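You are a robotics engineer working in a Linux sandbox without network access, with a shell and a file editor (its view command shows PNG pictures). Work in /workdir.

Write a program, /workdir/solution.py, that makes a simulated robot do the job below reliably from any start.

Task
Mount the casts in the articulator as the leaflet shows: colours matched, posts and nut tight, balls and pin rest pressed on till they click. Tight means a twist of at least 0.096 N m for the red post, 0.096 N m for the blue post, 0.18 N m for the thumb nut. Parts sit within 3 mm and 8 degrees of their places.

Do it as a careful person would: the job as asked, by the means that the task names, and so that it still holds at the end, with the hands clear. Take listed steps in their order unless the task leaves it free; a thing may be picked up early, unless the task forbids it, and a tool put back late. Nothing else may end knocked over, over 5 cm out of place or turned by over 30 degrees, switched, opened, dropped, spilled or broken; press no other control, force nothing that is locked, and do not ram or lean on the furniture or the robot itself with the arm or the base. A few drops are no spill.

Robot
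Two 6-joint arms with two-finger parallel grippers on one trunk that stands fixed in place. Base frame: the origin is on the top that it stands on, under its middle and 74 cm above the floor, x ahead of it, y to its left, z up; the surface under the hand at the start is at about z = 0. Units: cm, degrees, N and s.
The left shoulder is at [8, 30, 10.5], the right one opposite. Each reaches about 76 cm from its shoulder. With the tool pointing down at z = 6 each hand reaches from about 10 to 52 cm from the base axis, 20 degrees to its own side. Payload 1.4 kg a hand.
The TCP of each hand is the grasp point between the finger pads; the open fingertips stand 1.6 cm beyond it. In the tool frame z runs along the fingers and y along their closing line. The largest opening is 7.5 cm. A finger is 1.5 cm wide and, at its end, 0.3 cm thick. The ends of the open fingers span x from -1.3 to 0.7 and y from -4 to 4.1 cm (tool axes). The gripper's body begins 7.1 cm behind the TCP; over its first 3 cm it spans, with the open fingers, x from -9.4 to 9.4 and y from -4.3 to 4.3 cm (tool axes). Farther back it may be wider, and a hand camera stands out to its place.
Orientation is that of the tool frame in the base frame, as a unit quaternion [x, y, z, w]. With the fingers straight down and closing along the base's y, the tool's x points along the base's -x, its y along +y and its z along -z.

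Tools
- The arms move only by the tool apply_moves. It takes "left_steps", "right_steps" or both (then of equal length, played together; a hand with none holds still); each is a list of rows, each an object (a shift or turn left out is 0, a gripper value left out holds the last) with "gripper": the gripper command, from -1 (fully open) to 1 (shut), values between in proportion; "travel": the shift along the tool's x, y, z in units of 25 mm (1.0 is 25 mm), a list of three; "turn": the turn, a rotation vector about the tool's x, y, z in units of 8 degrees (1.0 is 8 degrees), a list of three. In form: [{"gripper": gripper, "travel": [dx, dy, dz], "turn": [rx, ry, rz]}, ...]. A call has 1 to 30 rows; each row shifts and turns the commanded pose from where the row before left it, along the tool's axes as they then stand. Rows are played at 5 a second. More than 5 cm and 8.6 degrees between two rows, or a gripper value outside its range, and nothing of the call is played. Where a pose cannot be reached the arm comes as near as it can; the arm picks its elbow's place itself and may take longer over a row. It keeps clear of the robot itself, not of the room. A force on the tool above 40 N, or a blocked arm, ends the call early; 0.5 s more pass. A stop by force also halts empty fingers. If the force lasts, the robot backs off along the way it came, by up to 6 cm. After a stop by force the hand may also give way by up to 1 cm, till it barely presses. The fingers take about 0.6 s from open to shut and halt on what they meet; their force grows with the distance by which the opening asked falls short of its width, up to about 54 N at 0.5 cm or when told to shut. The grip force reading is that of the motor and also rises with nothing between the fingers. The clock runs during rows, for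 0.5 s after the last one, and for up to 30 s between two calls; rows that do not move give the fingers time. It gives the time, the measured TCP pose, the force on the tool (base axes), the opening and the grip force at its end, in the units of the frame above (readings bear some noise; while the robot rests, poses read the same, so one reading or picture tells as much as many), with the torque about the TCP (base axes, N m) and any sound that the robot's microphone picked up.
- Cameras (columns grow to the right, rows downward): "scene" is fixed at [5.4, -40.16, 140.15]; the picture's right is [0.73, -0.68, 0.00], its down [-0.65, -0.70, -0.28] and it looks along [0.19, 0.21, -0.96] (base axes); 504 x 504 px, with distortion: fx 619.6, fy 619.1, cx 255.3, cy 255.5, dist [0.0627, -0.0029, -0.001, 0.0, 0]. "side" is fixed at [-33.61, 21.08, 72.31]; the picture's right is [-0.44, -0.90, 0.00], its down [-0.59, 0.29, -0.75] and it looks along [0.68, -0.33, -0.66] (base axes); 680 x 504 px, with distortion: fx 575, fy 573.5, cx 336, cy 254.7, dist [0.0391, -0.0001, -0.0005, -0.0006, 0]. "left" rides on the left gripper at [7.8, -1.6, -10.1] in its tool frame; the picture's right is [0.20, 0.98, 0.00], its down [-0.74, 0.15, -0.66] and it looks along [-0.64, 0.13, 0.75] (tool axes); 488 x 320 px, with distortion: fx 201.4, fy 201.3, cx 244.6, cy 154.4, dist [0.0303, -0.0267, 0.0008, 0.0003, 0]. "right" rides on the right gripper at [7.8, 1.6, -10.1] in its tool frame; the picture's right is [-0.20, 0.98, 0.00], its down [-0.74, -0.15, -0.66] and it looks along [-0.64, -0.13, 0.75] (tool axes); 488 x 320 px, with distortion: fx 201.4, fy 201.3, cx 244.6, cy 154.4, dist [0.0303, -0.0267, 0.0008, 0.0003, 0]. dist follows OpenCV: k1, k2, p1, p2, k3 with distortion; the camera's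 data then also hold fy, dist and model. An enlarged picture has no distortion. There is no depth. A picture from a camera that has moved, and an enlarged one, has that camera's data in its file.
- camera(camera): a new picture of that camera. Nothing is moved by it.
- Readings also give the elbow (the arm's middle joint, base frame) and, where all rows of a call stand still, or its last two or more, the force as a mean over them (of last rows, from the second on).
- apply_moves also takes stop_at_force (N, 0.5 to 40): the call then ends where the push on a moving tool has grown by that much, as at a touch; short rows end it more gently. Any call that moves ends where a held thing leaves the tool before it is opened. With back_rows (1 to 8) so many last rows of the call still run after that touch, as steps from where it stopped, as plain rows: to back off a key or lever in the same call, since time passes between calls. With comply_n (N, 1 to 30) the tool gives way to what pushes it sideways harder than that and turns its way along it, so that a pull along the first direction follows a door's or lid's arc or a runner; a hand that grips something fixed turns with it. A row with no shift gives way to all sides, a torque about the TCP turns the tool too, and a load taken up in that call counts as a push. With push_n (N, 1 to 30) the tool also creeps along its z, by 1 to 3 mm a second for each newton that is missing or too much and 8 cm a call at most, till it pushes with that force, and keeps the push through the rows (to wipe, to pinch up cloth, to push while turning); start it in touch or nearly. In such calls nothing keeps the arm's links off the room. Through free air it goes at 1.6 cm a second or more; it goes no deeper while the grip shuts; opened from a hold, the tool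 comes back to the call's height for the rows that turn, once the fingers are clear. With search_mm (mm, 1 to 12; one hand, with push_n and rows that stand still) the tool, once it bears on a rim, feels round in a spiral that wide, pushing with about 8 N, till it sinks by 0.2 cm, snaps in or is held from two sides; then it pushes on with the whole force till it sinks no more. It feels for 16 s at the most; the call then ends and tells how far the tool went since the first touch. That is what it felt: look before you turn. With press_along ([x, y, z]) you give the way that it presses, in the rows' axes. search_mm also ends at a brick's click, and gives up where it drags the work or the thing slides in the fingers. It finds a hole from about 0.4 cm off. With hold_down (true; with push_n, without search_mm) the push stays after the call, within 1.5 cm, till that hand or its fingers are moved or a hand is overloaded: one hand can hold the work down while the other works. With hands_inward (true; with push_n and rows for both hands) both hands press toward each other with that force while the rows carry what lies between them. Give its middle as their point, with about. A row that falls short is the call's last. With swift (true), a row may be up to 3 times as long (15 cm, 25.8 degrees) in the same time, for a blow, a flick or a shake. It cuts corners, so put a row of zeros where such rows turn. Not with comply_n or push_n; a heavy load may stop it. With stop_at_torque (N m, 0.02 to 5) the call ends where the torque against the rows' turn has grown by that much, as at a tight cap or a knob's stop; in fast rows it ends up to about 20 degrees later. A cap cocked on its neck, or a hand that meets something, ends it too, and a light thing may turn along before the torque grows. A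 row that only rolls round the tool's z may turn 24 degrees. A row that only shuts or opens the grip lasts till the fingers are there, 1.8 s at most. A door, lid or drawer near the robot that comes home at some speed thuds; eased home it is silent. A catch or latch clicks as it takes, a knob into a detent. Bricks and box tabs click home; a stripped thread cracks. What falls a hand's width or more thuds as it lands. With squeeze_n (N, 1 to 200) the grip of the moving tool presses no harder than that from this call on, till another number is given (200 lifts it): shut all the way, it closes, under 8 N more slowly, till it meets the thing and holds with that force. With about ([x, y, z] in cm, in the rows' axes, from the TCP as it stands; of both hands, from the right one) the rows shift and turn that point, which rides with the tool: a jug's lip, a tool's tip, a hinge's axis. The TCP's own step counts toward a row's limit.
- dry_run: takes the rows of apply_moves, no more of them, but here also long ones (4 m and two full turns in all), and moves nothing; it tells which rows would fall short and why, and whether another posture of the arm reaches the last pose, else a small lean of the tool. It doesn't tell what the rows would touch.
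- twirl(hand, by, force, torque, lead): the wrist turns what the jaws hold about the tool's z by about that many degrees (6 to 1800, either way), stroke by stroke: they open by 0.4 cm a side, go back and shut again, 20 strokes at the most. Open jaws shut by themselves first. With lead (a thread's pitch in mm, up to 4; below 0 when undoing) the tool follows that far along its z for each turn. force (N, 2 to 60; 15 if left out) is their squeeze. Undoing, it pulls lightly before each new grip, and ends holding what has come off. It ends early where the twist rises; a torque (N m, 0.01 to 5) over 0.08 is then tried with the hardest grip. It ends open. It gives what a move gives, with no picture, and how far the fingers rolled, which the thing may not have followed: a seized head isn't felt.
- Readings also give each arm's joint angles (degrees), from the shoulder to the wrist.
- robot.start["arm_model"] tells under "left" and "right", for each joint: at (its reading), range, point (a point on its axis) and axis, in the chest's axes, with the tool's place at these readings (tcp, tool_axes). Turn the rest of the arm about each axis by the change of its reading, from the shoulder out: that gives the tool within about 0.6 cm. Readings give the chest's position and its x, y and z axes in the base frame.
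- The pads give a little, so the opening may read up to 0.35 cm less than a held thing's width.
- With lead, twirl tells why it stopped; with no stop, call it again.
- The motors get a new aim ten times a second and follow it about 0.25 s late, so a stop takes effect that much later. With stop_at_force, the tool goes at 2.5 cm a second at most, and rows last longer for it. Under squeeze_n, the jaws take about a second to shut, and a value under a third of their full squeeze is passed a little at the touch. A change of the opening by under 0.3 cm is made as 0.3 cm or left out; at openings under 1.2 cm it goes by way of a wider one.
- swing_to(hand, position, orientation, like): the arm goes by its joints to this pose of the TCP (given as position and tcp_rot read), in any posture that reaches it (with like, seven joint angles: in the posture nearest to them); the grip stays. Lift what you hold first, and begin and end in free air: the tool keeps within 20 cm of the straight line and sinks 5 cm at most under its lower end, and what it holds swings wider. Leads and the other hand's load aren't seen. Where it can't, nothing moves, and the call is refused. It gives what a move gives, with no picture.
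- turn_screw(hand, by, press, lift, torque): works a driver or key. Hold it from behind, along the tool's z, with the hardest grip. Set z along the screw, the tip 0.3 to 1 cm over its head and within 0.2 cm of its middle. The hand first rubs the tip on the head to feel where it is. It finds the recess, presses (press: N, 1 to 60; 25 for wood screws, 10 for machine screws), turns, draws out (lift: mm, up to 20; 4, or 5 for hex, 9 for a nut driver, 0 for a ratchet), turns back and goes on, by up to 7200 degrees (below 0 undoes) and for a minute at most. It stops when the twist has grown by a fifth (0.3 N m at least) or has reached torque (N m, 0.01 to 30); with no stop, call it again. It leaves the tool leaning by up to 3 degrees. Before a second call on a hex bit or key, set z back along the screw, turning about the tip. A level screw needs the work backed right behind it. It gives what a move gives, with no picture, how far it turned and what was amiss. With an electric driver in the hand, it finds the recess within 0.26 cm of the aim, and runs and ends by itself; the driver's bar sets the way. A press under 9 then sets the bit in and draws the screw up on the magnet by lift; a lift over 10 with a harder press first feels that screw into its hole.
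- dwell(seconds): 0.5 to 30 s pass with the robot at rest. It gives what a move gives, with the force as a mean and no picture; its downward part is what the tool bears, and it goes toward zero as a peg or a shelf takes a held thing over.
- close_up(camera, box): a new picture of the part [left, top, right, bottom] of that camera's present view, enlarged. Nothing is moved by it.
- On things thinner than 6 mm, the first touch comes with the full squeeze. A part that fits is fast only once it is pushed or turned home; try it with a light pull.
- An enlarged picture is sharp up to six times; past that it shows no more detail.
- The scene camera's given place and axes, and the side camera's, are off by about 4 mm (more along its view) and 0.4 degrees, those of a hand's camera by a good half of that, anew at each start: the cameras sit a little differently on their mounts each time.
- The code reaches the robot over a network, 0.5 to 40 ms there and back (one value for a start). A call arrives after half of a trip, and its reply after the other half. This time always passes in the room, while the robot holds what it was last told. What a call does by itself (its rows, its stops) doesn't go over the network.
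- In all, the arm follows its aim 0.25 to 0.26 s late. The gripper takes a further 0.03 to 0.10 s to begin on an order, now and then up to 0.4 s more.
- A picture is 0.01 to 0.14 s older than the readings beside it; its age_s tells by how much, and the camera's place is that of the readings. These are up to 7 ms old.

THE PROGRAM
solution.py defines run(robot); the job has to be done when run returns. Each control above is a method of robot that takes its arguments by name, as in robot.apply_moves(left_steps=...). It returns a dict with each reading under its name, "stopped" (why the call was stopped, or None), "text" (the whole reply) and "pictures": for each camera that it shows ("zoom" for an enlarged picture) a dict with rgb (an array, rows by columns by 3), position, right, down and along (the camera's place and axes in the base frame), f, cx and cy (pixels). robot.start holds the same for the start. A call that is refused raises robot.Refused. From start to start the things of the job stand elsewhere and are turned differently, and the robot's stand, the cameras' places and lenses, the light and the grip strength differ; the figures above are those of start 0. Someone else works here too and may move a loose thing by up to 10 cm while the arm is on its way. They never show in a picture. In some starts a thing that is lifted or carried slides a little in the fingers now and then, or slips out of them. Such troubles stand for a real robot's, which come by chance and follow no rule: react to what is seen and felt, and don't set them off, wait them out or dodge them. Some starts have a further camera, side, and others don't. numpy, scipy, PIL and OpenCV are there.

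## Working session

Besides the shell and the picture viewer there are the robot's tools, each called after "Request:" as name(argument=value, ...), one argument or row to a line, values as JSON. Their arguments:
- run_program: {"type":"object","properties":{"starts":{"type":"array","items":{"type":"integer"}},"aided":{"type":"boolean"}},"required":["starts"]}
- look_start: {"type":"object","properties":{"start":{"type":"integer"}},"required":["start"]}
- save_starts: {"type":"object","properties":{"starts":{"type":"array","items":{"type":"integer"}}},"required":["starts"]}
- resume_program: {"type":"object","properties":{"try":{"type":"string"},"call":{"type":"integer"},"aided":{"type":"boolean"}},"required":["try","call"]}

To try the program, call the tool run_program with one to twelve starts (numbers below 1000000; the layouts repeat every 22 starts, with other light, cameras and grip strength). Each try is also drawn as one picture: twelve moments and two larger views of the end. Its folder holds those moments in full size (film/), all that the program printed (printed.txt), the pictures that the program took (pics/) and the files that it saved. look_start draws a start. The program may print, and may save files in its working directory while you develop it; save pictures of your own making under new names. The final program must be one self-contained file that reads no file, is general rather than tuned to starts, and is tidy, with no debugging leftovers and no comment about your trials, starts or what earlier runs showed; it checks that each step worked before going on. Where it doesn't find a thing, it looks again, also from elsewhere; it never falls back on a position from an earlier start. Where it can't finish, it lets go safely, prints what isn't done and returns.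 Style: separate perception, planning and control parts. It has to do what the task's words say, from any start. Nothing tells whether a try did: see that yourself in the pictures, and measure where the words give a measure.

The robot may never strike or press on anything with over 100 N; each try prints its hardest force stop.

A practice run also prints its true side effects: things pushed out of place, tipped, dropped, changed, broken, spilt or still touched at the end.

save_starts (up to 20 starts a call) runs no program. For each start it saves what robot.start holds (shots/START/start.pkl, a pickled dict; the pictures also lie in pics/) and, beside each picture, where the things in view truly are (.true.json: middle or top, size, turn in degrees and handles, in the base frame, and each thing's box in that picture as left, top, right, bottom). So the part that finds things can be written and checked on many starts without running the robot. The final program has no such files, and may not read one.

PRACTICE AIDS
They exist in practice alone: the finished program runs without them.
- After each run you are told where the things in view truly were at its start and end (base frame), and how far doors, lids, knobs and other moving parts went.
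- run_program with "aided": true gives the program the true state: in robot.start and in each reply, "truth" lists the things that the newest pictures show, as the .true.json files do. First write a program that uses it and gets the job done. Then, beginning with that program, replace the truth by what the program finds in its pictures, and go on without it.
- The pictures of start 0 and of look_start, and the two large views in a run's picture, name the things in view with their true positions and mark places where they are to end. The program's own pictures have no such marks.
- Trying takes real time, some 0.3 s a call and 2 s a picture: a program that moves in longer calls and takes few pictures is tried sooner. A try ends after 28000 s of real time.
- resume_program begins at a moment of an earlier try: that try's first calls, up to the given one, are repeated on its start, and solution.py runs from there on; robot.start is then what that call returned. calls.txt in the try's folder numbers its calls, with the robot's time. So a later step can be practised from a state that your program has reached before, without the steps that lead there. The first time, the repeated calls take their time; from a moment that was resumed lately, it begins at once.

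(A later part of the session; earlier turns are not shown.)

Request:
run_program(
  starts=[16],
  aided=true,
)

```text
start 16: the program crashed; ended at 11 s after 7 calls; force stops 0; side effects: none; picture: runs/011_start16/film.png
truly, at the start (base frame, cm): articulator base middle [19.6, -3.1, 1.4], turned 102.0 degrees; cross beam middle [31.6, 15.5, 0.5], turned -85.0 degrees; green mounting plate middle [21.0, -18.6, 0.8], turned 132.0 degrees; lower cast middle [20.6, -29.6, 1.9], turned -117.0 degrees; wax bite middle [29.7, -41.5, 0.5], turned 132.0 degrees; upper cast middle [40.8, -10.6, 2.2], turned -45.0 degrees; orange mounting plate middle [41.9, -21.2, 1.5], turned 17.0 degrees; upper arm middle [44.2, 20.0, 0.8], turned -110.0 degrees; incisal pin middle [23.9, 11.1, 7.0], turned -99.0 degrees; red post middle [25.6, 21.3, 5.2], turned -99.0 degrees; red hinge ball middle [33.8, -31.8, 0.9], turned 81.0 degrees; blue post middle [24.8, 16.1, 5.2], turned -99.0 degrees; blue hinge ball middle [39.2, 6.5, 0.9], turned -116.0 degrees; pin rest middle [36.3, 42.5, 0.6], turned -133.0 degrees; thumb nut middle [40.2, -44.1, 0.8], turned -70.0 degrees; parts board middle [24.8, 16.1, 2.1], turned -99.0 degrees
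truly, at the end (base frame, cm): articulator base middle [19.6, -3.1, 1.4], turned 102.0 degrees; cross beam middle [31.6, 15.5, 0.5], turned -85.0 degrees; green mounting plate middle [21.0, -18.6, 0.8], turned 132.0 degrees; lower cast middle [20.6, -29.6, 1.9], turned -117.0 degrees; upper cast middle [40.8, -10.6, 2.2], turned -45.0 degrees; orange mounting plate middle [41.9, -21.2, 1.5], turned 17.0 degrees; upper arm middle [44.2, 20.0, 0.8], turned -110.0 degrees; incisal pin middle [23.9, 11.1, 7.0], turned -99.0 degrees; red post middle [25.6, 21.3, 5.2], turned -99.0 degrees; red hinge ball middle [33.8, -31.8, 0.9], turned 81.0 degrees; blue post middle [24.8, 16.1, 5.2], turned -99.0 degrees; blue hinge ball middle [39.2, 6.5, 0.9], turned -116.0 degrees; pin rest middle [36.3, 42.5, 0.6], turned -133.0 degrees; thumb nut middle [40.2, -44.1, 0.8], turned -70.0 degrees; parts board middle [24.8, 16.1, 2.1], turned -99.0 degrees; leaflet middle [58.1, -12.4, 13.3], turned -91.0 degrees
Traceback (most recent call last):
  File "solution.py", line 1436, in run
    J.park(J.arms['right']); J.calibrate(arm); errs(J,'base'); checkpoint(J,'cal')
                                                               ~~~~~~~~~~^^^^^^^^^
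  File "solution.py", line 1340, in checkpoint
    Pk(open(f'cp_{tag}.pkl','wb')).dump((job,Spy.n,Spy.truth)); log('CHECKPOINT',tag,'call',Spy.n)
    ~~~~~~~~~~~~~~~~~~~~~~~~~~~~~~~~~~~^^^^^^^^^^^^^^^^^^^^^^^
_pickle.PicklingError: Can't pickle <class '<run_path>.Job'>: import of module '<run_path>' failed
```

```bash
cd /workdir && cat runs/011_start16/log.txt
```

```text
[5 7s]   look left 0.3s: base m0.76 l226 d0.91 | beam m0.00 l0 d0.91 | lower cast m0.24 l11 d0.99 | upper cast m0.80 l34 d1.26 | wax bite m0.78 l20 d1.20 | orange plate m0.86 l5 d1.39
[7 11s]   look left 0.2s: base m0.74 l124 d0.67 | board m0.77 l47 d0.56 | beam m0.43 l7 d0.48 | incisal pin m0.47 l7 d0.52 | upper cast m0.76 l6 d0.66 | orange plate m0.98 l3 d0.75
[7 11s] cal [-1.05 -0.37 -0.17] [ 0.05 -0.16  0.01 -1.46  1.62 -0.22]
[7 11s]   truth base [19.6, -3.1, 1.4] yaw 102.0 tilt 0 [0.0, 2.7] belief [19.61 -3.15  1.5 ] yaw 102.3 tilt 0.0
```

```bash
cd /workdir && ls -la . src dev && wc -l src/*.py dev/*.py
```

```text
.:
total 112
drwxr-xr-x  8 agent agent  4096 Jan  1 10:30 .
drwxr-xr-x 22 root  root   4096 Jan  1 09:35 ..
-rw-r--r--  1 agent agent   365 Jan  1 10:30 build.py
drwxr-xr-x  3 agent agent  4096 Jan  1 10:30 dev
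drwxr-xr-x  2 agent agent  4096 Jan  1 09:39 pics
drwxr-xr-x 16 agent agent  4096 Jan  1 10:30 runs
drwxr-xr-x 27 agent agent  4096 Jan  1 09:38 shots
-rw-r--r--  1 agent agent 71919 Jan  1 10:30 solution.py
drwxr-xr-x  2 agent agent  4096 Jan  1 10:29 src
drwxr-xr-x  3 agent agent  4096 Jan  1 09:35 start0

dev:
total 153552
drwxr-xr-x 3 agent agent      4096 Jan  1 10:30 .
drwxr-xr-x 8 agent agent      4096 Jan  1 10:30 ..
drwxr-xr-x 2 agent agent      4096 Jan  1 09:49 __pycache__
-rw-r--r-- 1 agent agent     86250 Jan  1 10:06 cal1.pkl
-rw-r--r-- 1 agent agent    307042 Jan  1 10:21 cal2.pkl
-rw-r--r-- 1 agent agent      3127 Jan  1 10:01 dims.json
-rw-r--r-- 1 agent agent      5015 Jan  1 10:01 dims.py
-rw-r--r-- 1 agent agent      1128 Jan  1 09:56 env.py
-rw-r--r-- 1 agent agent      2779 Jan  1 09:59 fitdims.py
-rw-r--r-- 1 agent agent      3844 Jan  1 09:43 lib0.py
-rw-r--r-- 1 agent agent      3411 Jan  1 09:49 lib1.py
-rw-r--r-- 1 agent agent      1890 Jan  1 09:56 mkobs.py
-rw-r--r-- 1 agent agent      1270 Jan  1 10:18 mkobs2.py
-rw-r--r-- 1 agent agent 156716988 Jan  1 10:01 obs.pkl
-rw-r--r-- 1 agent agent       896 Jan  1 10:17 plot.py
-rw-r--r-- 1 agent agent      1289 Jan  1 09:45 rect.py
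-rw-r--r-- 1 agent agent      4981 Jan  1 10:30 spy.py
-rw-r--r-- 1 agent agent       373 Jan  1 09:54 t1.py
-rw-r--r-- 1 agent agent       652 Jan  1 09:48 t2.py
-rw-r--r-- 1 agent agent       838 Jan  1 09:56 t3.py
-rw-r--r-- 1 agent agent       429 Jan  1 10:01 t4.py
-rw-r--r-- 1 agent agent       563 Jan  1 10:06 t5.py
-rw-r--r-- 1 agent agent      1052 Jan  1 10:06 t6.py
-rw-r--r-- 1 agent agent       688 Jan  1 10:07 t7.py
-rw-r--r-- 1 agent agent      3498 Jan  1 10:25 t8.py
-rw-r--r-- 1 agent agent       650 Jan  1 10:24 t9.py
-rw-r--r-- 1 agent agent      1367 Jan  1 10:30 view.py
-rw-r--r-- 1 agent agent       497 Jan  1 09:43 ws.py
-rw-r--r-- 1 agent agent      4868 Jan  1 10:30 x0.py
-rw-r--r-- 1 agent agent       803 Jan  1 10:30 x1.py

src:
total 84
drwxr-xr-x 2 agent agent  4096 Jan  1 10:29 .
drwxr-xr-x 8 agent agent  4096 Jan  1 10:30 ..
-rw-r--r-- 1 agent agent  3269 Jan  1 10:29 a_geometry.py
-rw-r--r-- 1 agent agent  8015 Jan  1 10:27 b_shapes.py
-rw-r--r-- 1 agent agent  3931 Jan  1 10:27 b_things.py
-rw-r--r-- 1 agent agent  7539 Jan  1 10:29 c_belief.py
-rw-r--r-- 1 agent agent 10194 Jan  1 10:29 c_vision.py
-rw-r--r-- 1 agent agent  4497 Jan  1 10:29 c_weyes.py
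-rw-r--r-- 1 agent agent  3898 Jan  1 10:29 d_kinematics.py
-rw-r--r-- 1 agent agent  5493 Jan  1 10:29 e_room.py
-rw-r--r-- 1 agent agent  8490 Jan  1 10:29 f_planner.py
-rw-r--r-- 1 agent agent  5935 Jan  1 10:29 g_arm.py
   115 src/a_geometry.py
   166 src/b_shapes.py
    71 src/b_things.py
   168 src/c_belief.py
   195 src/c_vision.py
    82 src/c_weyes.py
    80 src/d_kinematics.py
   124 src/e_room.py
   164 src/f_planner.py
   121 src/g_arm.py
    52 dev/dims.py
    19 dev/env.py
    44 dev/fitdims.py
    77 dev/lib0.py
    64 dev/lib1.py
    35 dev/mkobs.py
    28 dev/mkobs2.py
    14 dev/plot.py
    23 dev/rect.py
    77 dev/spy.py
     6 dev/t1.py
    11 dev/t2.py
    17 dev/t3.py
    10 dev/t4.py
     8 dev/t5.py
    17 dev/t6.py
     8 dev/t7.py
    47 dev/t8.py
    10 dev/t9.py
    22 dev/view.py
    13 dev/ws.py
    64 dev/x0.py
    11 dev/x1.py
  1963 total
```

```bash
cd /workdir && cat dev/spy.py dev/x0.py dev/x1.py build.py
```

```text
# ---- dev harness
import pickle, time, os, json, sys, types
np.set_printoptions(precision=2,suppress=True,linewidth=200)
LONG={'base':'articulator base','beam':'cross beam','green plate':'green mounting plate','orange plate':'orange mounting plate','red ball':'red hinge ball','blue ball':'blue hinge ball','board':'parts board'}
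SHORT={v:k for k,v in LONG.items()}
U6=np.r_[1,1,1,DEG,DEG,DEG]
class Spy:
    n=0; t=0; truth={}; pics=0
    def __init__(s,robot): s.__dict__['r']=robot; s.__dict__['start']=robot.start; s.__dict__['Refused']=robot.Refused; Spy.note(robot.start)
    @staticmethod
    def note(r):
        Spy.t=r.get('time_s',Spy.t)
        for t in r.get('truth') or []: Spy.truth[SHORT.get(t['name'],t['name'])]=t
    def __getattr__(s,name):
        def f(**k):
            Spy.n+=1; r=getattr(s.r,name)(**k); Spy.note(r)
            extra={a:b for a,b in r.items() if not(a.startswith(('left_','right_','chest')) or a in('text','pictures','time_s','truth') or 'joints allow' in a or b is None)}
            if extra and name not in('camera','close_up'): log('    >',name,extra)
            return r
        return f
def log(*a):
    with open('log.txt','a') as f: print(f'[{Spy.n} {Spy.t:.0f}s]',*a,file=f)
def truth_pose(n,t=None):
    t=t or Spy.truth[n]; R=rot(t['yaw']*DEG*Z)
    if t['tilt']>45: R=R@rot(90*DEG*Y)
    return pose(np.array(t['centre'])-R@SHAPES[n].centre,R)
def overlay(pic,items,others=(),up=2):
    im=cv2.resize(pic.rgb[:,:,::-1].astype(np.uint8),None,fx=up,fy=up,interpolation=cv2.INTER_CUBIC)
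    for k,(s,T) in enumerate(items):
        o=visible_outline(pic,s,T,items[:k]+items[k+1:]+list(others))
        for p,r in zip(o.pixels,o.rim): cv2.circle(im,tuple(np.round(((p+.5)*up-.5)*16).astype(int)),9,(0,255,0) if r else (0,255,255),-1,cv2.LINE_AA,4)
    return im
_study=Eyes.study
def study(self,picture,camera,names):
    os.makedirs('looks',exist_ok=True); b=self.belief; fr=camera+' camera'
    state=pickle.dumps((b,self.openings)); before={n:b.relative(n,fr)[0] for n in b.frames if n in SHAPES}
    t=time.process_time(); fits=_study(self,picture,camera,names); t=time.process_time()-t
    log(f'  look {camera} {t:.1f}s:',' | '.join(f"{n} m{f.match:.2f} l{f.length:.0f} d{norm(point(f.pose,SHAPES[n].centre)-point(before[n],SHAPES[n].centre)):.2f}" for n,f in fits.items()))
    back=inverse(b.pose(fr))
    cv2.imwrite(f'looks/{Spy.n:04d}.png',picture.rgb[:,:,::-1].astype(np.uint8))
    pickle.dump(dict(state=state,camera=camera,names=names,fits=fits,focal=picture.focal,centre=picture.centre,read=picture.read_pose,truth=dict(Spy.truth),hands=[(self.openings[s],back@b.pose(s)) for s in SIDES],after={n:back@b.pose(n) for n in before}),open(f'looks/{Spy.n:04d}.pkl','wb'))
    return fits
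Eyes.study=study
def _reg():
    m=types.ModuleType('sol'); m.__dict__.update(globals()); sys.modules['sol']=m
    for v in list(globals().values()):
        if isinstance(v,type) and v.__module__==__name__: v.__module__='sol'
class Pk(pickle.Pickler):
    def persistent_id(s,o): return 'robot' if isinstance(o,Spy) else None
def checkpoint(job,tag):
    for l in job.eyes.lenses.values(): l._gradients={}
    Pk(open(f'cp_{tag}.pkl','wb')).dump((job,Spy.n,Spy.truth)); log('CHECKPOINT',tag,'call',Spy.n)
def restore(robot,path):
    u=type('U',(pickle.Unpickler,),{'persistent_load':lambda s,p:robot})(open(path,'rb'))
    job,Spy.n,Spy.truth=u.load(); return job
def seed_from_truth(job,start):
    import glob
    for f in glob.glob(f'/workdir/shots/{start}/pics/*.true.json'):
        for t in json.load(open(f))['things']: Spy.truth.setdefault(SHORT.get(t['name'],t['name']),t)
    a,b=(np.array(Spy.truth[n]['centre']) for n in('red post','blue post'))
    Spy.truth['board']=dict(centre=[b[0],b[1],2.1],yaw=np.arctan2(*(b-a)[1::-1])/DEG,tilt=0)
    for n,t in Spy.truth.items():
        if n in SHAPES:
            T=truth_pose(n); T[2,3]={'red post':.8,'blue post':.8,'incisal pin':1.2}.get(n,.9 if t['tilt']>45 else 0)
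            A=adjoint(inverse(pose((0,0,0),T[:3,:3])))
            job.belief.put(n,None,T,A@spread((.2,.2,.01),(.1,.1,0 if n in ROUND_PARTS and t['tilt']<45 else 1.5))@A.T+(spread(0,(2,2,0)) if n=='incisal pin' else 0))
        else: job.planner.obstacles.append((flat_pose(*t['centre'][:2],t['yaw']*DEG,t['centre'][2]),np.array(t['size'])/2+1,0))
def start_number():
    n=int(os.getcwd().split('start')[-1].split('_')[0]); return {6:50,7:51}.get(n%22,n%22)
def errs(job,*names):
    for n in names:
        t=Spy.truth[n]; T=job.belief.pose(n)
        log('  truth',n,t['centre'],'yaw',t['yaw'],'tilt',t['tilt'],t.get('foot_top_z'),'belief',point(T,SHAPES[n].centre),'yaw %.1f tilt %.1f'%(yaw_of(T)/DEG,np.arccos(min(1,T[2,2]))/DEG))
def state(arm,tag=''):
    r=arm.reading; s=arm.side
    log(' ',tag,'pos',arm.pose[:3,3],'aim-read',arm.aim[:3,3]-reading_pose(r,s)[:3,3],'F',arm.force,'T',r[s+'_wrist_torque'],'w',arm.opening,'gf',r[s+'_gripper_force'],'q',(arm.hand.joints/DEG).round(0))
_reg()
SEATS={'red post':(-5.5,5.8,1.5),'blue post':(5.5,5.8,1.5),'beam':(0,5.8,8.3),'red ball':(-5.5,5.8,9.3),'blue ball':(5.5,5.8,9.3),'green plate':(0,0,1.5),'pin rest':(0,-6.8,1.5),
 'lower cast':(0,0,2.5),'wax bite':(0,.55,6.0),'upper cast':(0,0,6.4),'orange plate':(0,0,10.1),'upper arm':(0,0,10.7),'incisal pin':(0,-6.8,2.7),'thumb nut':(0,0,11.9)}
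class Job:
    def __init__(self,robot):
        self.robot=robot; self.belief=b=Belief(); st=robot.start
        for s in SIDES: b.add_hand(s,Chain(st['arm_model'][s],np.array(st['chest position'])),reading_pose(st,s))
        self.eyes=Eyes(robot,b); self.planner=Planner(b,self.eyes); self.arms={s:Arm(robot,s,b,self.eyes) for s in SIDES}
    def go(self,arm,q,opening=None):
        if q is None: raise Trouble('out of reach')
        arm.travel(self.planner.route(arm.side,q,max(arm.opening,opening or 0)),opening)
    def view(self,arm,name,roll,height=10):
        c=point(self.belief.pose(name),SHAPES[name].centre); az=np.arctan2(*(c-arm.chain.foot)[1::-1]); room=self.planner.room(arm.side)
        for h in(height,height+3,height+6):
          for lean in(10,20,30,40):
            R=rot(az*Z)@rot(-lean*DEG*Y)@DOWN@rot(roll*DEG*Z); q,sl=arm.hand.joints_for(pose(c-R@(2,0,h),R))
            if sl>3*DEG and self.planner.clearance(arm.side,room,q[None],7.5)[0]>3:
                self.go(arm,q,7.5); return self.eyes.look(arm.side,[name])
    def calibrate(self,arm):
        for roll in(0,70,-70): self.view(arm,'base',roll)
        log('cal',arm.hand.values[:3],arm.hand.values[3:9]/DEG)
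    def park(self,arm):
        self.go(arm,np.array([-50 if arm.side=='left' else 50,-40,100,70,90,0])*DEG)
    def choose(self,arm,name,goal,grips=None,lift=2.0):
        P=self.planner; grips=grips or GRIPS[name]; T=self.belief.pose(name)
        c=np.array([g.cost for g in grips])+P.grip_costs(arm.side,grips,T,P.room(arm.side,None,False),lift)
        if goal is not None: c=c+P.grip_costs(arm.side,grips,goal,P.room(arm.side,{name:goal},False),lift)
        log('choose',name,np.isfinite(c).sum(),'best %.2f'%c.min()); 
        if not np.isfinite(c.min()): raise Trouble('no grip')
        return grips[c.argmin()]
    def pick(self,arm,name,grip,squeeze=20,lift=2.0):
        b=self.belief; aim=lambda h=0:shifted(b.pose(name)@grip.pose,h*Z)
        top=carry(b.pose(name),SHAPES[name].corners)[:,2].max()-aim()[2,3]+1.6
        self.go(arm,self.planner.eased(arm.side,aim(top+2.5)),opening_for(grip.width))
        self.eyes.look(arm.side,[name])
        arm.glide(aim(min(lift,top+.4)),1.5); self.eyes.look(arm.side,[name])
        arm.glide(aim()); n=Spy.n; ok=arm.settle(aim(),within=(.1,.08)); log('  settle',ok,Spy.n-n)
        self.eyes.look(arm.side,[name]); log('  grip miss',step_of(inverse(aim())@arm.pose)/U6)
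        arm.fingers(0,squeeze_n=squeeze); state(arm,'closed')
        self.take(arm,name,grip)
        arm.glide(shifted(arm.pose,lift*Z)); state(arm,'lifted'); before=b.frames[name].pose
        self.eyes.look(arm.side,[name]); log('  slip',step_of(b.frames[name].pose@inverse(before))/U6); errs(self,name)
    def take(self,arm,name,grip):
        b=self.belief; b.hang(name,arm.side); T=b.frames[name].pose; A=adjoint(inverse(T)); c=spread((.06,.15,.05),(1.5,1,3*(name not in ROUND_PARTS)))
        b.loosen(name,A@c@A.T)
    def seat(self,name,height=0):
        T=self.belief.pose('base')@pose(np.add(SEATS[name],(0,0,height)))
        return T
    def tool_for(self,arm,name,goal): return goal@inverse(self.belief.frames[name].pose)
    def tip(self,name): return self.belief.frames[name].pose[:3,3]
    def miss(self,name,goal): return step_of(inverse(goal)@self.belief.pose(name))/U6
    def best_yaw(self,arm,name,grip,yaws=range(0,360,15),lift=2):
        P=self.planner; room=P.room(arm.side,{name:self.seat(name)},False)
        c=P.grip_costs(arm.side,[Grip(flat_pose(0,0,y*DEG)@grip.pose,grip.width,0) for y in yaws],self.seat(name),room,lift)
        return flat_pose(0,0,list(yaws)[c.argmin()]*DEG)
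    def line_up(self,arm,name,goal,height,looks=4):
        for k in range(looks):
            G=shifted(goal(),height*Z); n=Spy.n
            ok=arm.settle(self.tool_for(arm,name,G),self.tip(name)); 
            self.eyes.look(arm.side,[name,'base'],np.vstack([carry(G,SHAPES[name].corners),carry(G,np.array([[3,3,-2],[-3,-3,-2],[3,-3,-2],[-3,3,-2]]))]))
            m=self.miss(name,shifted(goal(),height*Z)); log('  line up',ok,Spy.n-n-1,m)
            if norm(m[:2])<.07 and norm(m[3:5])<1: break
    def release(self,arm,name,grip,parent='base',up=2.5):
        arm.fingers(opening_for(grip.width)); self.belief.hang(name,parent); self.belief.loosen(name,spread(.1,(1,1,2*(name not in ROUND_PARTS))))
        arm.glide(shifted(arm.pose,up*Z)); self.eyes.look(arm.side,[name,'base']); log('  rel. pose',step_of(self.belief.frames[name].pose)/U6); errs(self,name,'base')
def run(robot):
    robot=Spy(robot); J=Job(robot); seed_from_truth(J,start_number()); arm=J.arms['left']
    J.park(J.arms['right']); J.calibrate(arm); errs(J,'base'); checkpoint(J,'cal')
    name='red post'; grip=J.choose(arm,name,None,[g for g in GRIPS[name] if g.cost==0])
    J.pick(arm,name,grip,25,2.5); checkpoint(J,'picked')
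    Y_=J.best_yaw(arm,name,grip); goal=lambda:J.seat(name)@Y_
    J.go(arm,J.planner.eased(arm.side,J.tool_for(arm,name,shifted(goal(),3*Z)))); J.eyes.look(arm.side,[name,'base'])
    J.line_up(arm,name,goal,1.5); checkpoint(J,'lined')
    for h in(1.1,.8,.5,.2,-.1,-.4):
        arm.glide(J.tool_for(arm,name,shifted(goal(),h*Z)),.3,False); state(arm,f'h{h}'); J.eyes.look(arm.side,[name,'base']); log('   at',J.miss(name,goal())); errs(J,name)
    checkpoint(J,'on')
"""build.py [dev file ...]: concatenates src (and dev tails) into solution.py"""
import glob,sys
text=''.join(open(f).read() for f in sorted(glob.glob('/workdir/src/*.py')))
for f in sys.argv[1:]: text+='\n\n'+open(f'/workdir/dev/{f}.py').read()
compile(text,'solution.py','exec')
open('/workdir/solution.py','w').write(text); print(len(text.splitlines()),'lines')
```

```bash
cd /workdir && cat src/a_geometry.py src/b_shapes.py src/b_things.py src/c_belief.py
```

```text
"""Mount the casts in the dental articulator.

The file has five parts: geometry, shapes of the parts, perception, planning and control; the
job at its end puts them together. Lengths are in cm, angles in radians unless a name says
otherwise, and a pose is a 4 x 4 matrix.
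"""
import itertools
from dataclasses import dataclass, replace

import cv2
import numpy as np
from scipy.linalg import block_diag
from scipy.spatial.transform import Rotation

# ======================================================================================
# Geometry
# ======================================================================================

DEG = np.pi / 180
X, Y, Z = np.eye(3)


def norm(v):
    return np.linalg.norm(v, axis=-1)


def unit(v):
    return v / (norm(v)[..., None] + 1e-12)


def wrap(angle):
    return (angle + np.pi) % (2 * np.pi) - np.pi


def rot(vector):
    """Rotation matrices of one or many rotation vectors."""
    return Rotation.from_rotvec(vector).as_matrix()


def rotvec(matrix):
    return Rotation.from_matrix(matrix).as_rotvec()


def turn_onto(a, b):
    """The least rotation that takes direction a onto direction b."""
    axis = np.cross(a, b)
    return rot(unit(axis) * np.arctan2(norm(axis), a @ b))


def pose(position=(0, 0, 0), rotation=np.eye(3)):
    position, rotation = np.asarray(position, float), np.asarray(rotation, float)
    out = np.zeros(np.broadcast_shapes(position.shape[:-1], rotation.shape[:-2]) + (4, 4))
    out[..., :3, :3], out[..., :3, 3], out[..., 3, 3] = rotation, position, 1
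    return out


def flat_pose(x, y, yaw=0.0, z=0.0):
    return pose((x, y, z), rot(yaw * Z))


def yaw_of(T):
    return np.arctan2(T[1, 0] - T[0, 1], T[0, 0] + T[1, 1])


def inverse(T):
    back = np.swapaxes(T[..., :3, :3], -1, -2)
    return pose(-(back @ T[..., :3, 3:])[..., 0], back)


def carry(T, points):
    """Points (n x 3) given in the frame T, in T's parent frame; T may be a stack of poses."""
    return points @ np.swapaxes(T[..., :3, :3], -1, -2) + T[..., None, :3, 3]


def point(T, p):
    return T[..., :3, :3] @ np.asarray(p, float) + T[..., :3, 3]


def shifted(T, shift):
    """T moved by a shift given in its parent frame."""
    return pose(T[..., :3, 3] + shift, T[..., :3, :3])


def turned(T, rotation, centre):
    """T turned about a point of its parent frame."""
    return pose(centre - rotation @ centre, rotation) @ T


def nudge(step):
    """The pose of a small step: three shifts, then a rotation vector."""
    return pose(step[..., :3], rot(step[..., 3:]))


def step_of(T):
    return np.concatenate([T[..., :3, 3], rotvec(T[..., :3, :3])], -1)


def adjoint(T):
    """The matrix that expresses a small step of the frame T in T's parent frame."""
    out = np.zeros((6, 6))
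    out[:3, :3] = out[3:, 3:] = T[:3, :3]
    out[:3, 3:] = np.cross(T[:3, 3], T[:3, :3].T).T
    return out


def between(A, B, fractions):
    """Poses along the straight way from A to B."""
    f = np.asarray(fractions, float)[:, None]
    spin = rotvec(A[:3, :3].T @ B[:3, :3])
    return pose(A[:3, 3] + f * (B[:3, 3] - A[:3, 3]), A[:3, :3] @ rot(f * spin))


def gap(A, B):
    """Distance and angle between two poses."""
    return norm(A[:3, 3] - B[:3, 3]), norm(rotvec(A[:3, :3].T @ B[:3, :3]))
# ======================================================================================
# Shapes of the parts
# ======================================================================================

EDGE_SPACING = 0.12
ROUND = 40


def circle(radius, x=0.0, y=0.0):
    a = np.arange(ROUND) * 2 * np.pi / ROUND
    return np.c_[x + radius * np.cos(a), y + radius * np.sin(a)]


def rectangle(x0, x1, y0, y1, radius=0.0):
    if not radius:
        return np.array([(x1, y1), (x0, y1), (x0, y0), (x1, y0)], float)
    centres = rectangle(x0 + radius, x1 - radius, y0 + radius, y1 - radius)
    return np.array([c + radius * np.array([np.cos(a), np.sin(a)])
                     for k, c in enumerate(centres) for a in (k + np.arange(4) / 3) * np.pi / 2])


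def mirrored(*right_half):
    """An outline from its right half, listed from the front to the back."""
    return np.array(list(right_half) + [(-x, y) for x, y in right_half[::-1] if x], float)


def inset(outline, by):
    along = unit(np.roll(outline, -1, 0) - outline)
    inward = np.c_[-along[:, 1], along[:, 0]]
    before = np.roll(inward, 1, 0)
    return outline + by * (inward + before) / (1 + (inward * before).sum(1))[:, None]


def level(outline, z):
    return np.c_[outline, np.full(len(outline), z)]


@dataclass
class Solid:
    """A convex solid through rings of points; one that isn't drawn only hides what is behind it."""
    rings: np.ndarray
    colour: str
    drawn: bool = True

    def __post_init__(self):
        low, high = self.rings[:-1], self.rings[1:]
        self.sides = unit(np.cross(np.roll(low, -1, 1) - high, np.roll(high, -1, 1) - low))
        self.ends = unit(np.array([np.cross(r - r.mean(0), np.roll(r, -1, 0) - r.mean(0)).sum(0) * s
                                   for r, s in ((self.rings[0], -1), (self.rings[-1], 1))]))
        every = 2 if self.rings.shape[1] == ROUND else 1
        self.normals = np.vstack([self.sides[:, ::every].reshape(-1, 3), self.ends])
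        on_faces = np.vstack([low[:, ::every].reshape(-1, 3), self.rings[[0, -1], 0]])
        self.offsets = (self.normals * on_faces).sum(1)
        self.corners = self.rings.reshape(-1, 3)
        self.centre = (self.corners.min(0) + self.corners.max(0)) / 2
        self.radius = norm(self.corners - self.centre).max()

    def edges(self):
        """Each edge's two ends and the normals of its two faces."""
        count = self.rings.shape[1]
        faces = np.concatenate([np.tile(self.ends[0], (1, count, 1)), self.sides, np.tile(self.ends[1], (1, count, 1))])
        around = self.rings, np.roll(self.rings, -1, 1), faces[:-1], faces[1:]
        upward = self.rings[:-1], self.rings[1:], np.roll(self.sides, 1, 1), self.sides
        return [np.vstack([a.reshape(-1, 3), b.reshape(-1, 3)]) for a, b in zip(around, upward)]

    def contains(self, points):
        return (points @ self.normals.T - self.offsets).max(1) < 0

    def blocks(self, eye, points):
        """Which of the points this solid hides from the eye."""
        rays = points - eye
        near = np.flatnonzero(norm(np.cross(unit(rays), self.centre - eye)) < self.radius)
        speed = rays[near] @ self.normals.T
        reached = (self.offsets - self.normals @ eye) / np.where(np.abs(speed) < 1e-9, 1e-9, speed)
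        enter = np.where(speed < 0, reached, 0).max(1, initial=0)
        leave = np.where(speed < 0, 1, reached).min(1, initial=1)
        out = np.zeros(len(points), bool)
        out[near] = enter < leave
        return out


def prism(outline, z0, z1, colour, top=0.0, bottom=0.0, drawn=True):
    """An upright prism; top and bottom are the sizes of its chamfers."""
    rings = [level(inset(outline, bottom), z0)] if bottom else []
    rings += [level(outline, z0 + bottom), level(outline, z1 - top)]
    rings += [level(inset(outline, top), z1)] if top else []
    return Solid(np.array(rings), colour, drawn)


@dataclass
class Mark:
    """A flat mark or the mouth of a hole, on a face that looks up (1) or down (-1)."""
    outline: np.ndarray
    z: float
    colour: str
    facing: int = 1


def along_edges(a, b):
    """Evenly spaced points on edges: their edge, place, direction and share of its length."""
    counts = np.maximum(np.round(norm(b - a) / EDGE_SPACING), 1).astype(int)
    edge = np.repeat(np.arange(len(a)), counts)
    fraction = (np.concatenate([np.arange(n) for n in counts]) + 0.5) / counts[edge]
    return edge, a[edge] + fraction[:, None] * (b - a)[edge], unit(b - a)[edge], (norm(b - a) / counts)[edge]


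class Shape:
    """What a thing looks like: convex solids, flat marks and at most one ball (centre, radius)."""

    def __init__(self, solids, marks=(), ball=None):
        self.solids, self.marks, self.ball = list(solids), list(marks), ball
        rows = [self._solid_edges(s) for s in self.solids if s.drawn] + [self._mark_edges(m) for m in self.marks]
        self.points, self.tangents, self.first, self.second, self.lengths, self.sharp, self.hollow = (
            np.concatenate(column) for column in zip(*rows))
        if ball:
            centre, radius = ball
            rings = [level(circle(radius * np.cos(a)), centre[2] + radius * np.sin(a)) for a in np.linspace(-1.3, 1.3, 7)]
            self.solids.append(Solid(np.array(rings), "grey", drawn=False))
        self.corners = np.vstack([s.corners for s in self.solids])
        self.centre = (self.corners.min(0) + self.corners.max(0)) / 2
        self.radius = norm(self.corners - self.centre).max()

    def _solid_edges(self, solid):
        a, b, first, second = solid.edges()
        edge, points, tangents, lengths = along_edges(a, b)
        first, second = first[edge], second[edge]
        cosine = (first * second).sum(1, keepdims=True)
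        others = [s for s in self.solids if s.drawn and s is not solid]

        def buried(offset, solids=others):
            return np.any([s.contains(points + 0.015 * offset) for s in solids] + [np.zeros(len(points), bool)], 0)

        def seamless(face, other):
            beyond = 2 * unit(other - cosine * face)
            return buried(beyond - face, [s for s in others if s.colour == solid.colour]) & ~buried(beyond + face)

        off_first, off_second = buried(first - second / 2), buried(second - first / 2)
        hollow = buried(first + second)
        keep = np.where(hollow, off_first ^ off_second, ~(off_first | off_second))
        keep &= ~(seamless(first, second) | seamless(second, first))
        first, second = (np.where((hollow & off)[:, None], -n, n) for off, n in ((off_first, first), (off_second, second)))
        return [v[keep] for v in (points, tangents, first, second, lengths, cosine[:, 0] < np.cos(33 * DEG), hollow)]

    @staticmethod
    def _mark_edges(mark):
        ring = level(mark.outline, mark.z)
        _, points, tangents, lengths = along_edges(ring, np.roll(ring, -1, 0))
        normals, yes = np.tile(mark.facing * Z, (len(points), 1)), np.ones(len(points), bool)
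        return points, tangents, normals, normals, lengths, yes, ~yes

    def outline(self, eye):
        """The edge points that face an eye: place, direction, length, a way off the surface, rim or not."""
        sight = unit(eye - self.points)
        a, b = (sight * self.first).sum(1), (sight * self.second).sum(1)
        rim = ((a > 0) != (b > 0)) & ~self.hollow
        use = rim | (self.sharp & (np.minimum(a, b) > 0.08))
        rows = [self.points[use], self.tangents[use], self.lengths[use], unit(self.first + self.second)[use], rim[use]]
        if self.ball:
            centre, radius = self.ball
            back = radius ** 2 / norm(eye - centre)
            frame = turn_onto(Z, unit(eye - centre))
            ring = level(circle(np.sqrt(radius ** 2 - back ** 2)), back) @ frame.T
            extra = [centre + ring, unit(np.cross(frame[:, 2], ring)), np.full(ROUND, 2 * np.pi * radius / ROUND),
                     unit(ring), np.ones(ROUND, bool)]
            rows = [np.concatenate(pair) for pair in zip(rows, extra)]
        return rows


def key_block(z, colour):
    return prism(mirrored((0.85, -0.9), (1.35, 0.9)), z, z + 0.6, colour, top=0.12)


def base_shape():
    plates = [prism(outline, 0.3, 1.5, "grey", 0.1, 0.1)
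              for outline in (rectangle(-7.4, 7.4, 4.1, 7.5, 0.8), rectangle(-3.2, 3.2, -8.8, 4.4, 1.2))]
    studs = [prism(circle(0.3, x, 5.8), 1.5, 2.7, "grey", 0.08) for x in (-5.5, 5.5)]
    discs = [Mark(circle(1.3, x, 5.8), 1.5, colour) for x, colour in ((-5.5, "red"), (5.5, "blue"))]
    return Shape(plates + studs + [key_block(1.5, "grey"), prism(circle(0.5, 0, -6.8), 1.5, 2.2, "grey", 0.12)], discs)


def post_shape(colour):
    return Shape([prism(circle(0.9), 0, 6.75, colour), prism(circle(0.44), 6.75, 8.8, "grey", 0.12)])


def ball_shape(colour):
    return Shape([prism(circle(0.89), 0.03, 1.3, colour)], [Mark(circle(0.57), 0.03, colour, -1)], (1.88 * Z, 0.7))


def plate_shape(colour, top):
    return Shape([prism(circle(2.8), 0, 0.97, colour), top], [Mark(mirrored((0, -2.52), (0.42, -1.79)), 1.0, "white")])


def upper_arm_shape():
    sockets = [prism(rectangle(x, x + 2.57, 4.5, 7.07, 0.25), 0, 1.58, "black") for x in (-6.8, 4.23)]
    bars = [prism(rectangle(-1.19, 1.19, -5.77, 4.6), 0.36, 1.18, "grey"),
            prism(rectangle(-4.23, 4.23, 4.6, 6.96), 0.36, 1.18, "grey")]
    holes = [Mark(circle(0.35), 1.18, "black"), Mark(circle(0.34, 0, -6.8), 1.58, "black")]
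    return Shape(sockets + bars + [prism(circle(1.08, 0, -6.8), 0, 1.58, "grey")], holes)


CAST = mirrored((1.27, -2.8), (2.64, -1.19), (3.33, 1.77), (2.635, 2.79))
TEETH = mirrored((0.8, -2.0), (2.0, -1.2), (2.7, 0.2), (3.05, 1.7), (2.8, 2.2))
BITE = mirrored((0, -2.74), (1.45, -2.37), (2.7, -1.14), (3.3, 1.05), (3.04, 1.55), (0, 2.35))
SHAPES = {
    "base": base_shape(),
    "board": Shape([prism(rectangle(-7.5, 7.5, -2.4, 2.4), 0, 0.8, "white"), prism(circle(1.1, 5.2), 0.8, 4.2, "white")],
                   [Mark(circle(0.46, 5.2), 4.2, "grey")]),
    "red post": post_shape("red"),
    "blue post": post_shape("blue"),
    "beam": Shape([prism(rectangle(-6.82, 6.82, -1.1, 1.1, 0.52), 0, 0.95, "grey")],
                  [Mark(circle(0.51, x), 0.97, "black") for x in (-5.5, 5.5)]),
    "red ball": ball_shape("red"),
    "blue ball": ball_shape("blue"),
    "green plate": plate_shape("green", key_block(0.99, "green")),
    "pin rest": Shape([prism(circle(1.5), 0, 1.12, "white")], [Mark(circle(0.5), 1.2, "grey")]),
    "lower cast": Shape([prism(inset(CAST, 0.08), 0, 1.2, "white"), prism(CAST, 1.2, 2.28, "yellow"),
                         prism(TEETH, 2.27, 3.75, "yellow", drawn=False)]),
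    "wax bite": Shape([prism(BITE, 0, 0.97, "pink")], [Mark(inset(BITE, 0.24), 0.97, "pink")]),
    "upper cast": Shape([prism(TEETH, -0.05, 1.31, "slate", drawn=False), prism(CAST, 1.3, 2.6, "slate"),
                         prism(inset(CAST, 0.03), 2.6, 3.68, "white"), key_block(3.69, "white")]),
    "orange plate": plate_shape("orange", prism(circle(0.29), 0.97, 3.0, "grey", 0.08)),
    "upper arm": upper_arm_shape(),
    "incisal pin": Shape([prism(circle(0.3), 0, 10.0, "grey"), prism(circle(0.71), 10.0, 11.58, "grey")]),
    "thumb nut": Shape([prism(circle(1.4), 0, 1.53, "black")], [Mark(circle(0.41), 1.56, "black")]),
}
ROUND_PARTS = {"red post", "blue post", "red ball", "blue ball", "pin rest", "incisal pin", "thumb nut"}


def hand_shape(opening, margin=0.2):
    """The fingers and the hand's body, a little enlarged: they hide what is behind them."""
    def finger(side):
        rings = [level(rectangle(left - margin, 0.55 + margin,
                                 *sorted((side * (opening / 2 - margin / 2), side * (opening / 2 + thick + margin)))), z)
                 for z, left, thick in ((-4.7, -9.4, 2.4), (1.6 + margin, -1.0, 0.3))]
        return Solid(np.array(rings), "black", drawn=False)

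    return Shape([finger(1), finger(-1), prism(rectangle(-9.4, 1, -6.5, 6.5), -8, -4.5, "black")])


# ======================================================================================
# Perception: one joint belief about the arms' errors and the places of things
# ======================================================================================


def spread(shift, turn):
    """The covariance of a small step with these standard deviations (cm; degrees)."""
    return np.diag(np.r_[np.broadcast_to(shift, 3), np.broadcast_to(turn, 3) * DEG] ** 2)


class HandError:
    """How a hand's true pose differs from its reading.

    The values are a shift of the whole arm, then for each joint an offset, a sag under the hand's
    weight and a wandering rest. Play in the gears is followed from the readings.
    """
    WANDER = np.array([0.07, 0.06, 0.08, 0.15, 0.13, 0.15]) * DEG
    PRIOR = np.r_[1.2, 1.0, 0.6, np.array([0.7, 0.6, 0.6, 3.0, 3.0, 3.5]) * DEG,
                  np.array([0, 0.01, 0.015, 0.05, 0.05, 0]) * DEG, WANDER]
    PLAY = np.array([0.12, 0, 0, 0.04, 0.05, 0.02]) * DEG
    WANDERING = slice(15, 21)

    def __init__(self, chain, at, read):
        self.chain, self.at, self.values = chain, at, np.zeros(len(self.PRIOR))
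        self.joints, self.play = chain.solve(read)[0], np.zeros(6)

    def _levers(self, joints):
        return self.chain.rates(joints, (-4, 0, -8))[..., 2, :] - (0, -25, -20, 0, 0, 0)

    def joint_errors(self, joints):
        offsets, sags, wander = self.values[3:].reshape(3, 6)
        return offsets + sags * self._levers(joints) + wander

    def true_pose(self, joints):
        return shifted(self.chain.forward(joints + self.joint_errors(joints)), self.values[:3])

    def joints_for(self, T):
        """The joint readings at which the hand is truly at T, and the room left in their range."""
        joints, slack = self.chain.solve(shifted(T, -self.values[:3]))
        joints = joints - self.joint_errors(joints - self.values[3:9])
        return joints, np.where(slack < -0.9, slack, self.chain.slack(joints))

    @property
    def pose(self):
        return self.true_pose(self.joints + self.play)

    def slope(self):
        """How a step of the true pose, in its own axes, depends on the values."""
        back = self.pose[:3, :3].T
        rates = self.chain.rates(self.joints + self.joint_errors(self.joints))
        rates = np.vstack([back @ rates[:3], back @ rates[3:]])
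        return np.hstack([np.vstack([back, np.zeros((3, 3))]), rates, rates * self._levers(self.joints), rates])


@dataclass
class Frame:
    """A thing or a camera: its pose in its parent's frame, and its place in the covariance."""
    parent: str
    pose: np.ndarray
    at: slice


class Belief:
    """A Kalman filter over frames that hang on the room (None), on a hand or on each other."""

    def __init__(self):
        self.covariance = np.zeros((0, 0))
        self.frames, self.hands = {}, {}

    def _grow(self, count):
        self.covariance = np.pad(self.covariance, (0, count))
        return slice(len(self.covariance) - count, len(self.covariance))

    def _reset(self, at, covariance):
        self.covariance[at], self.covariance[:, at] = 0, 0
        self.covariance[at, at] = covariance

    def add_hand(self, side, chain, read):
        hand = self.hands[side] = HandError(chain, self._grow(len(HandError.PRIOR)), read)
        self._reset(hand.at, np.diag(hand.PRIOR ** 2))

    def put(self, name, parent, T, covariance):
        """Say anew where a frame is in its parent, forgetting what was known of it."""
        at = self.frames[name].at if name in self.frames else self._grow(6)
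        self.frames[name] = Frame(parent, T, at)
        self._reset(at, covariance)

    def loosen(self, name, covariance):
        at = self.frames[name].at
        self.covariance[at, at] += covariance

    def hang(self, name, parent):
        """Let a frame ride with another parent from now on."""
        T, slope = self.relative(name, parent)
        frame = self.frames[name]
        change = np.eye(len(self.covariance))
        change[frame.at] = slope
        self.covariance = change @ self.covariance @ change.T
        frame.parent, frame.pose = parent, T

    def follow(self, side, read, strain=0.0):
        """Take a hand's new reading; strain (degrees) is how far a load may have bent its joints."""
        hand = self.hands[side]
        joints = hand.chain.solve(read)[0]
        way = norm((joints - hand.joints) * JOINT_WEIGHTS)
        hand.play = np.clip(hand.play - (joints - hand.joints), -hand.PLAY, hand.PLAY)
        hand.joints = joints
        kept = np.exp(-(way + min(10 * way, 2)) / 20)
        at = np.arange(len(self.covariance))[hand.at][hand.WANDERING]
        hand.values[hand.WANDERING] *= kept
        self.covariance[at] *= kept
        self.covariance[:, at] *= kept
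        self.covariance[at, at] += (1 - kept ** 2) * hand.WANDER ** 2 + (strain * DEG) ** 2

    def root(self, name):
        """The hand that a frame rides with, or None."""
        return self.root(self.frames[name].parent) if name in self.frames else name

    def pose(self, name):
        if name is None or name in self.hands:
            return self.hands[name].pose if name else np.eye(4)
        return self.pose(self.frames[name].parent) @ self.frames[name].pose

    def _slope(self, name):
        slope = np.zeros((6, len(self.covariance)))
        if name in self.hands:
            slope[:, self.hands[name].at] = self.hands[name].slope()
        elif name is not None:
            frame = self.frames[name]
            slope = adjoint(inverse(frame.pose)) @ self._slope(frame.parent)
            slope[:, frame.at] = np.eye(6)
        return slope

    def relative(self, name, other):
        """A frame's pose in another, and how a step of it depends on the filter's state."""
        T = inverse(self.pose(other)) @ self.pose(name)
        return T, self._slope(name) - adjoint(inverse(T)) @ self._slope(other)

    def expect(self, names, other):
        """The poses of frames in another, and their joint covariance."""
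        poses, slopes = zip(*(self.relative(name, other) for name in names))
        return poses, np.vstack(slopes) @ self.covariance @ np.vstack(slopes).T

    def absorb(self, findings):
        """Take in findings (name, other frame, pose in it, information, gradient)."""
        information = block_diag(*(f[3] for f in findings))
        gradient = np.concatenate([f[4] for f in findings])
        taken = np.zeros(len(self.covariance))
        for _ in range(3):
            poses, slopes = zip(*(self.relative(*f[:2]) for f in findings))
            slope = np.vstack(slopes)
            off = np.concatenate([step_of(inverse(f[2]) @ T) for f, T in zip(findings, poses)])
            shared = self.covariance @ slope.T
            gain = np.linalg.solve(np.eye(len(off)) + slope @ shared @ information, shared.T).T
            step = gain @ (gradient + information @ (slope @ taken - off)) - taken
            taken += step
            for hand in self.hands.values():
                hand.values += step[hand.at]
            for frame in self.frames.values():
                frame.pose = frame.pose @ nudge(step[frame.at])
        self.covariance -= gain @ information @ shared.T
        self.covariance = (self.covariance + self.covariance.T) / 2

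    def insist(self, name, other, T, shift, turn):
        """Take in that a frame is at T in another, within these deviations (cm; degrees)."""
        self.absorb([(name, other, T, np.diag(1 / spread(shift, turn).diagonal()), np.zeros(6))])
```

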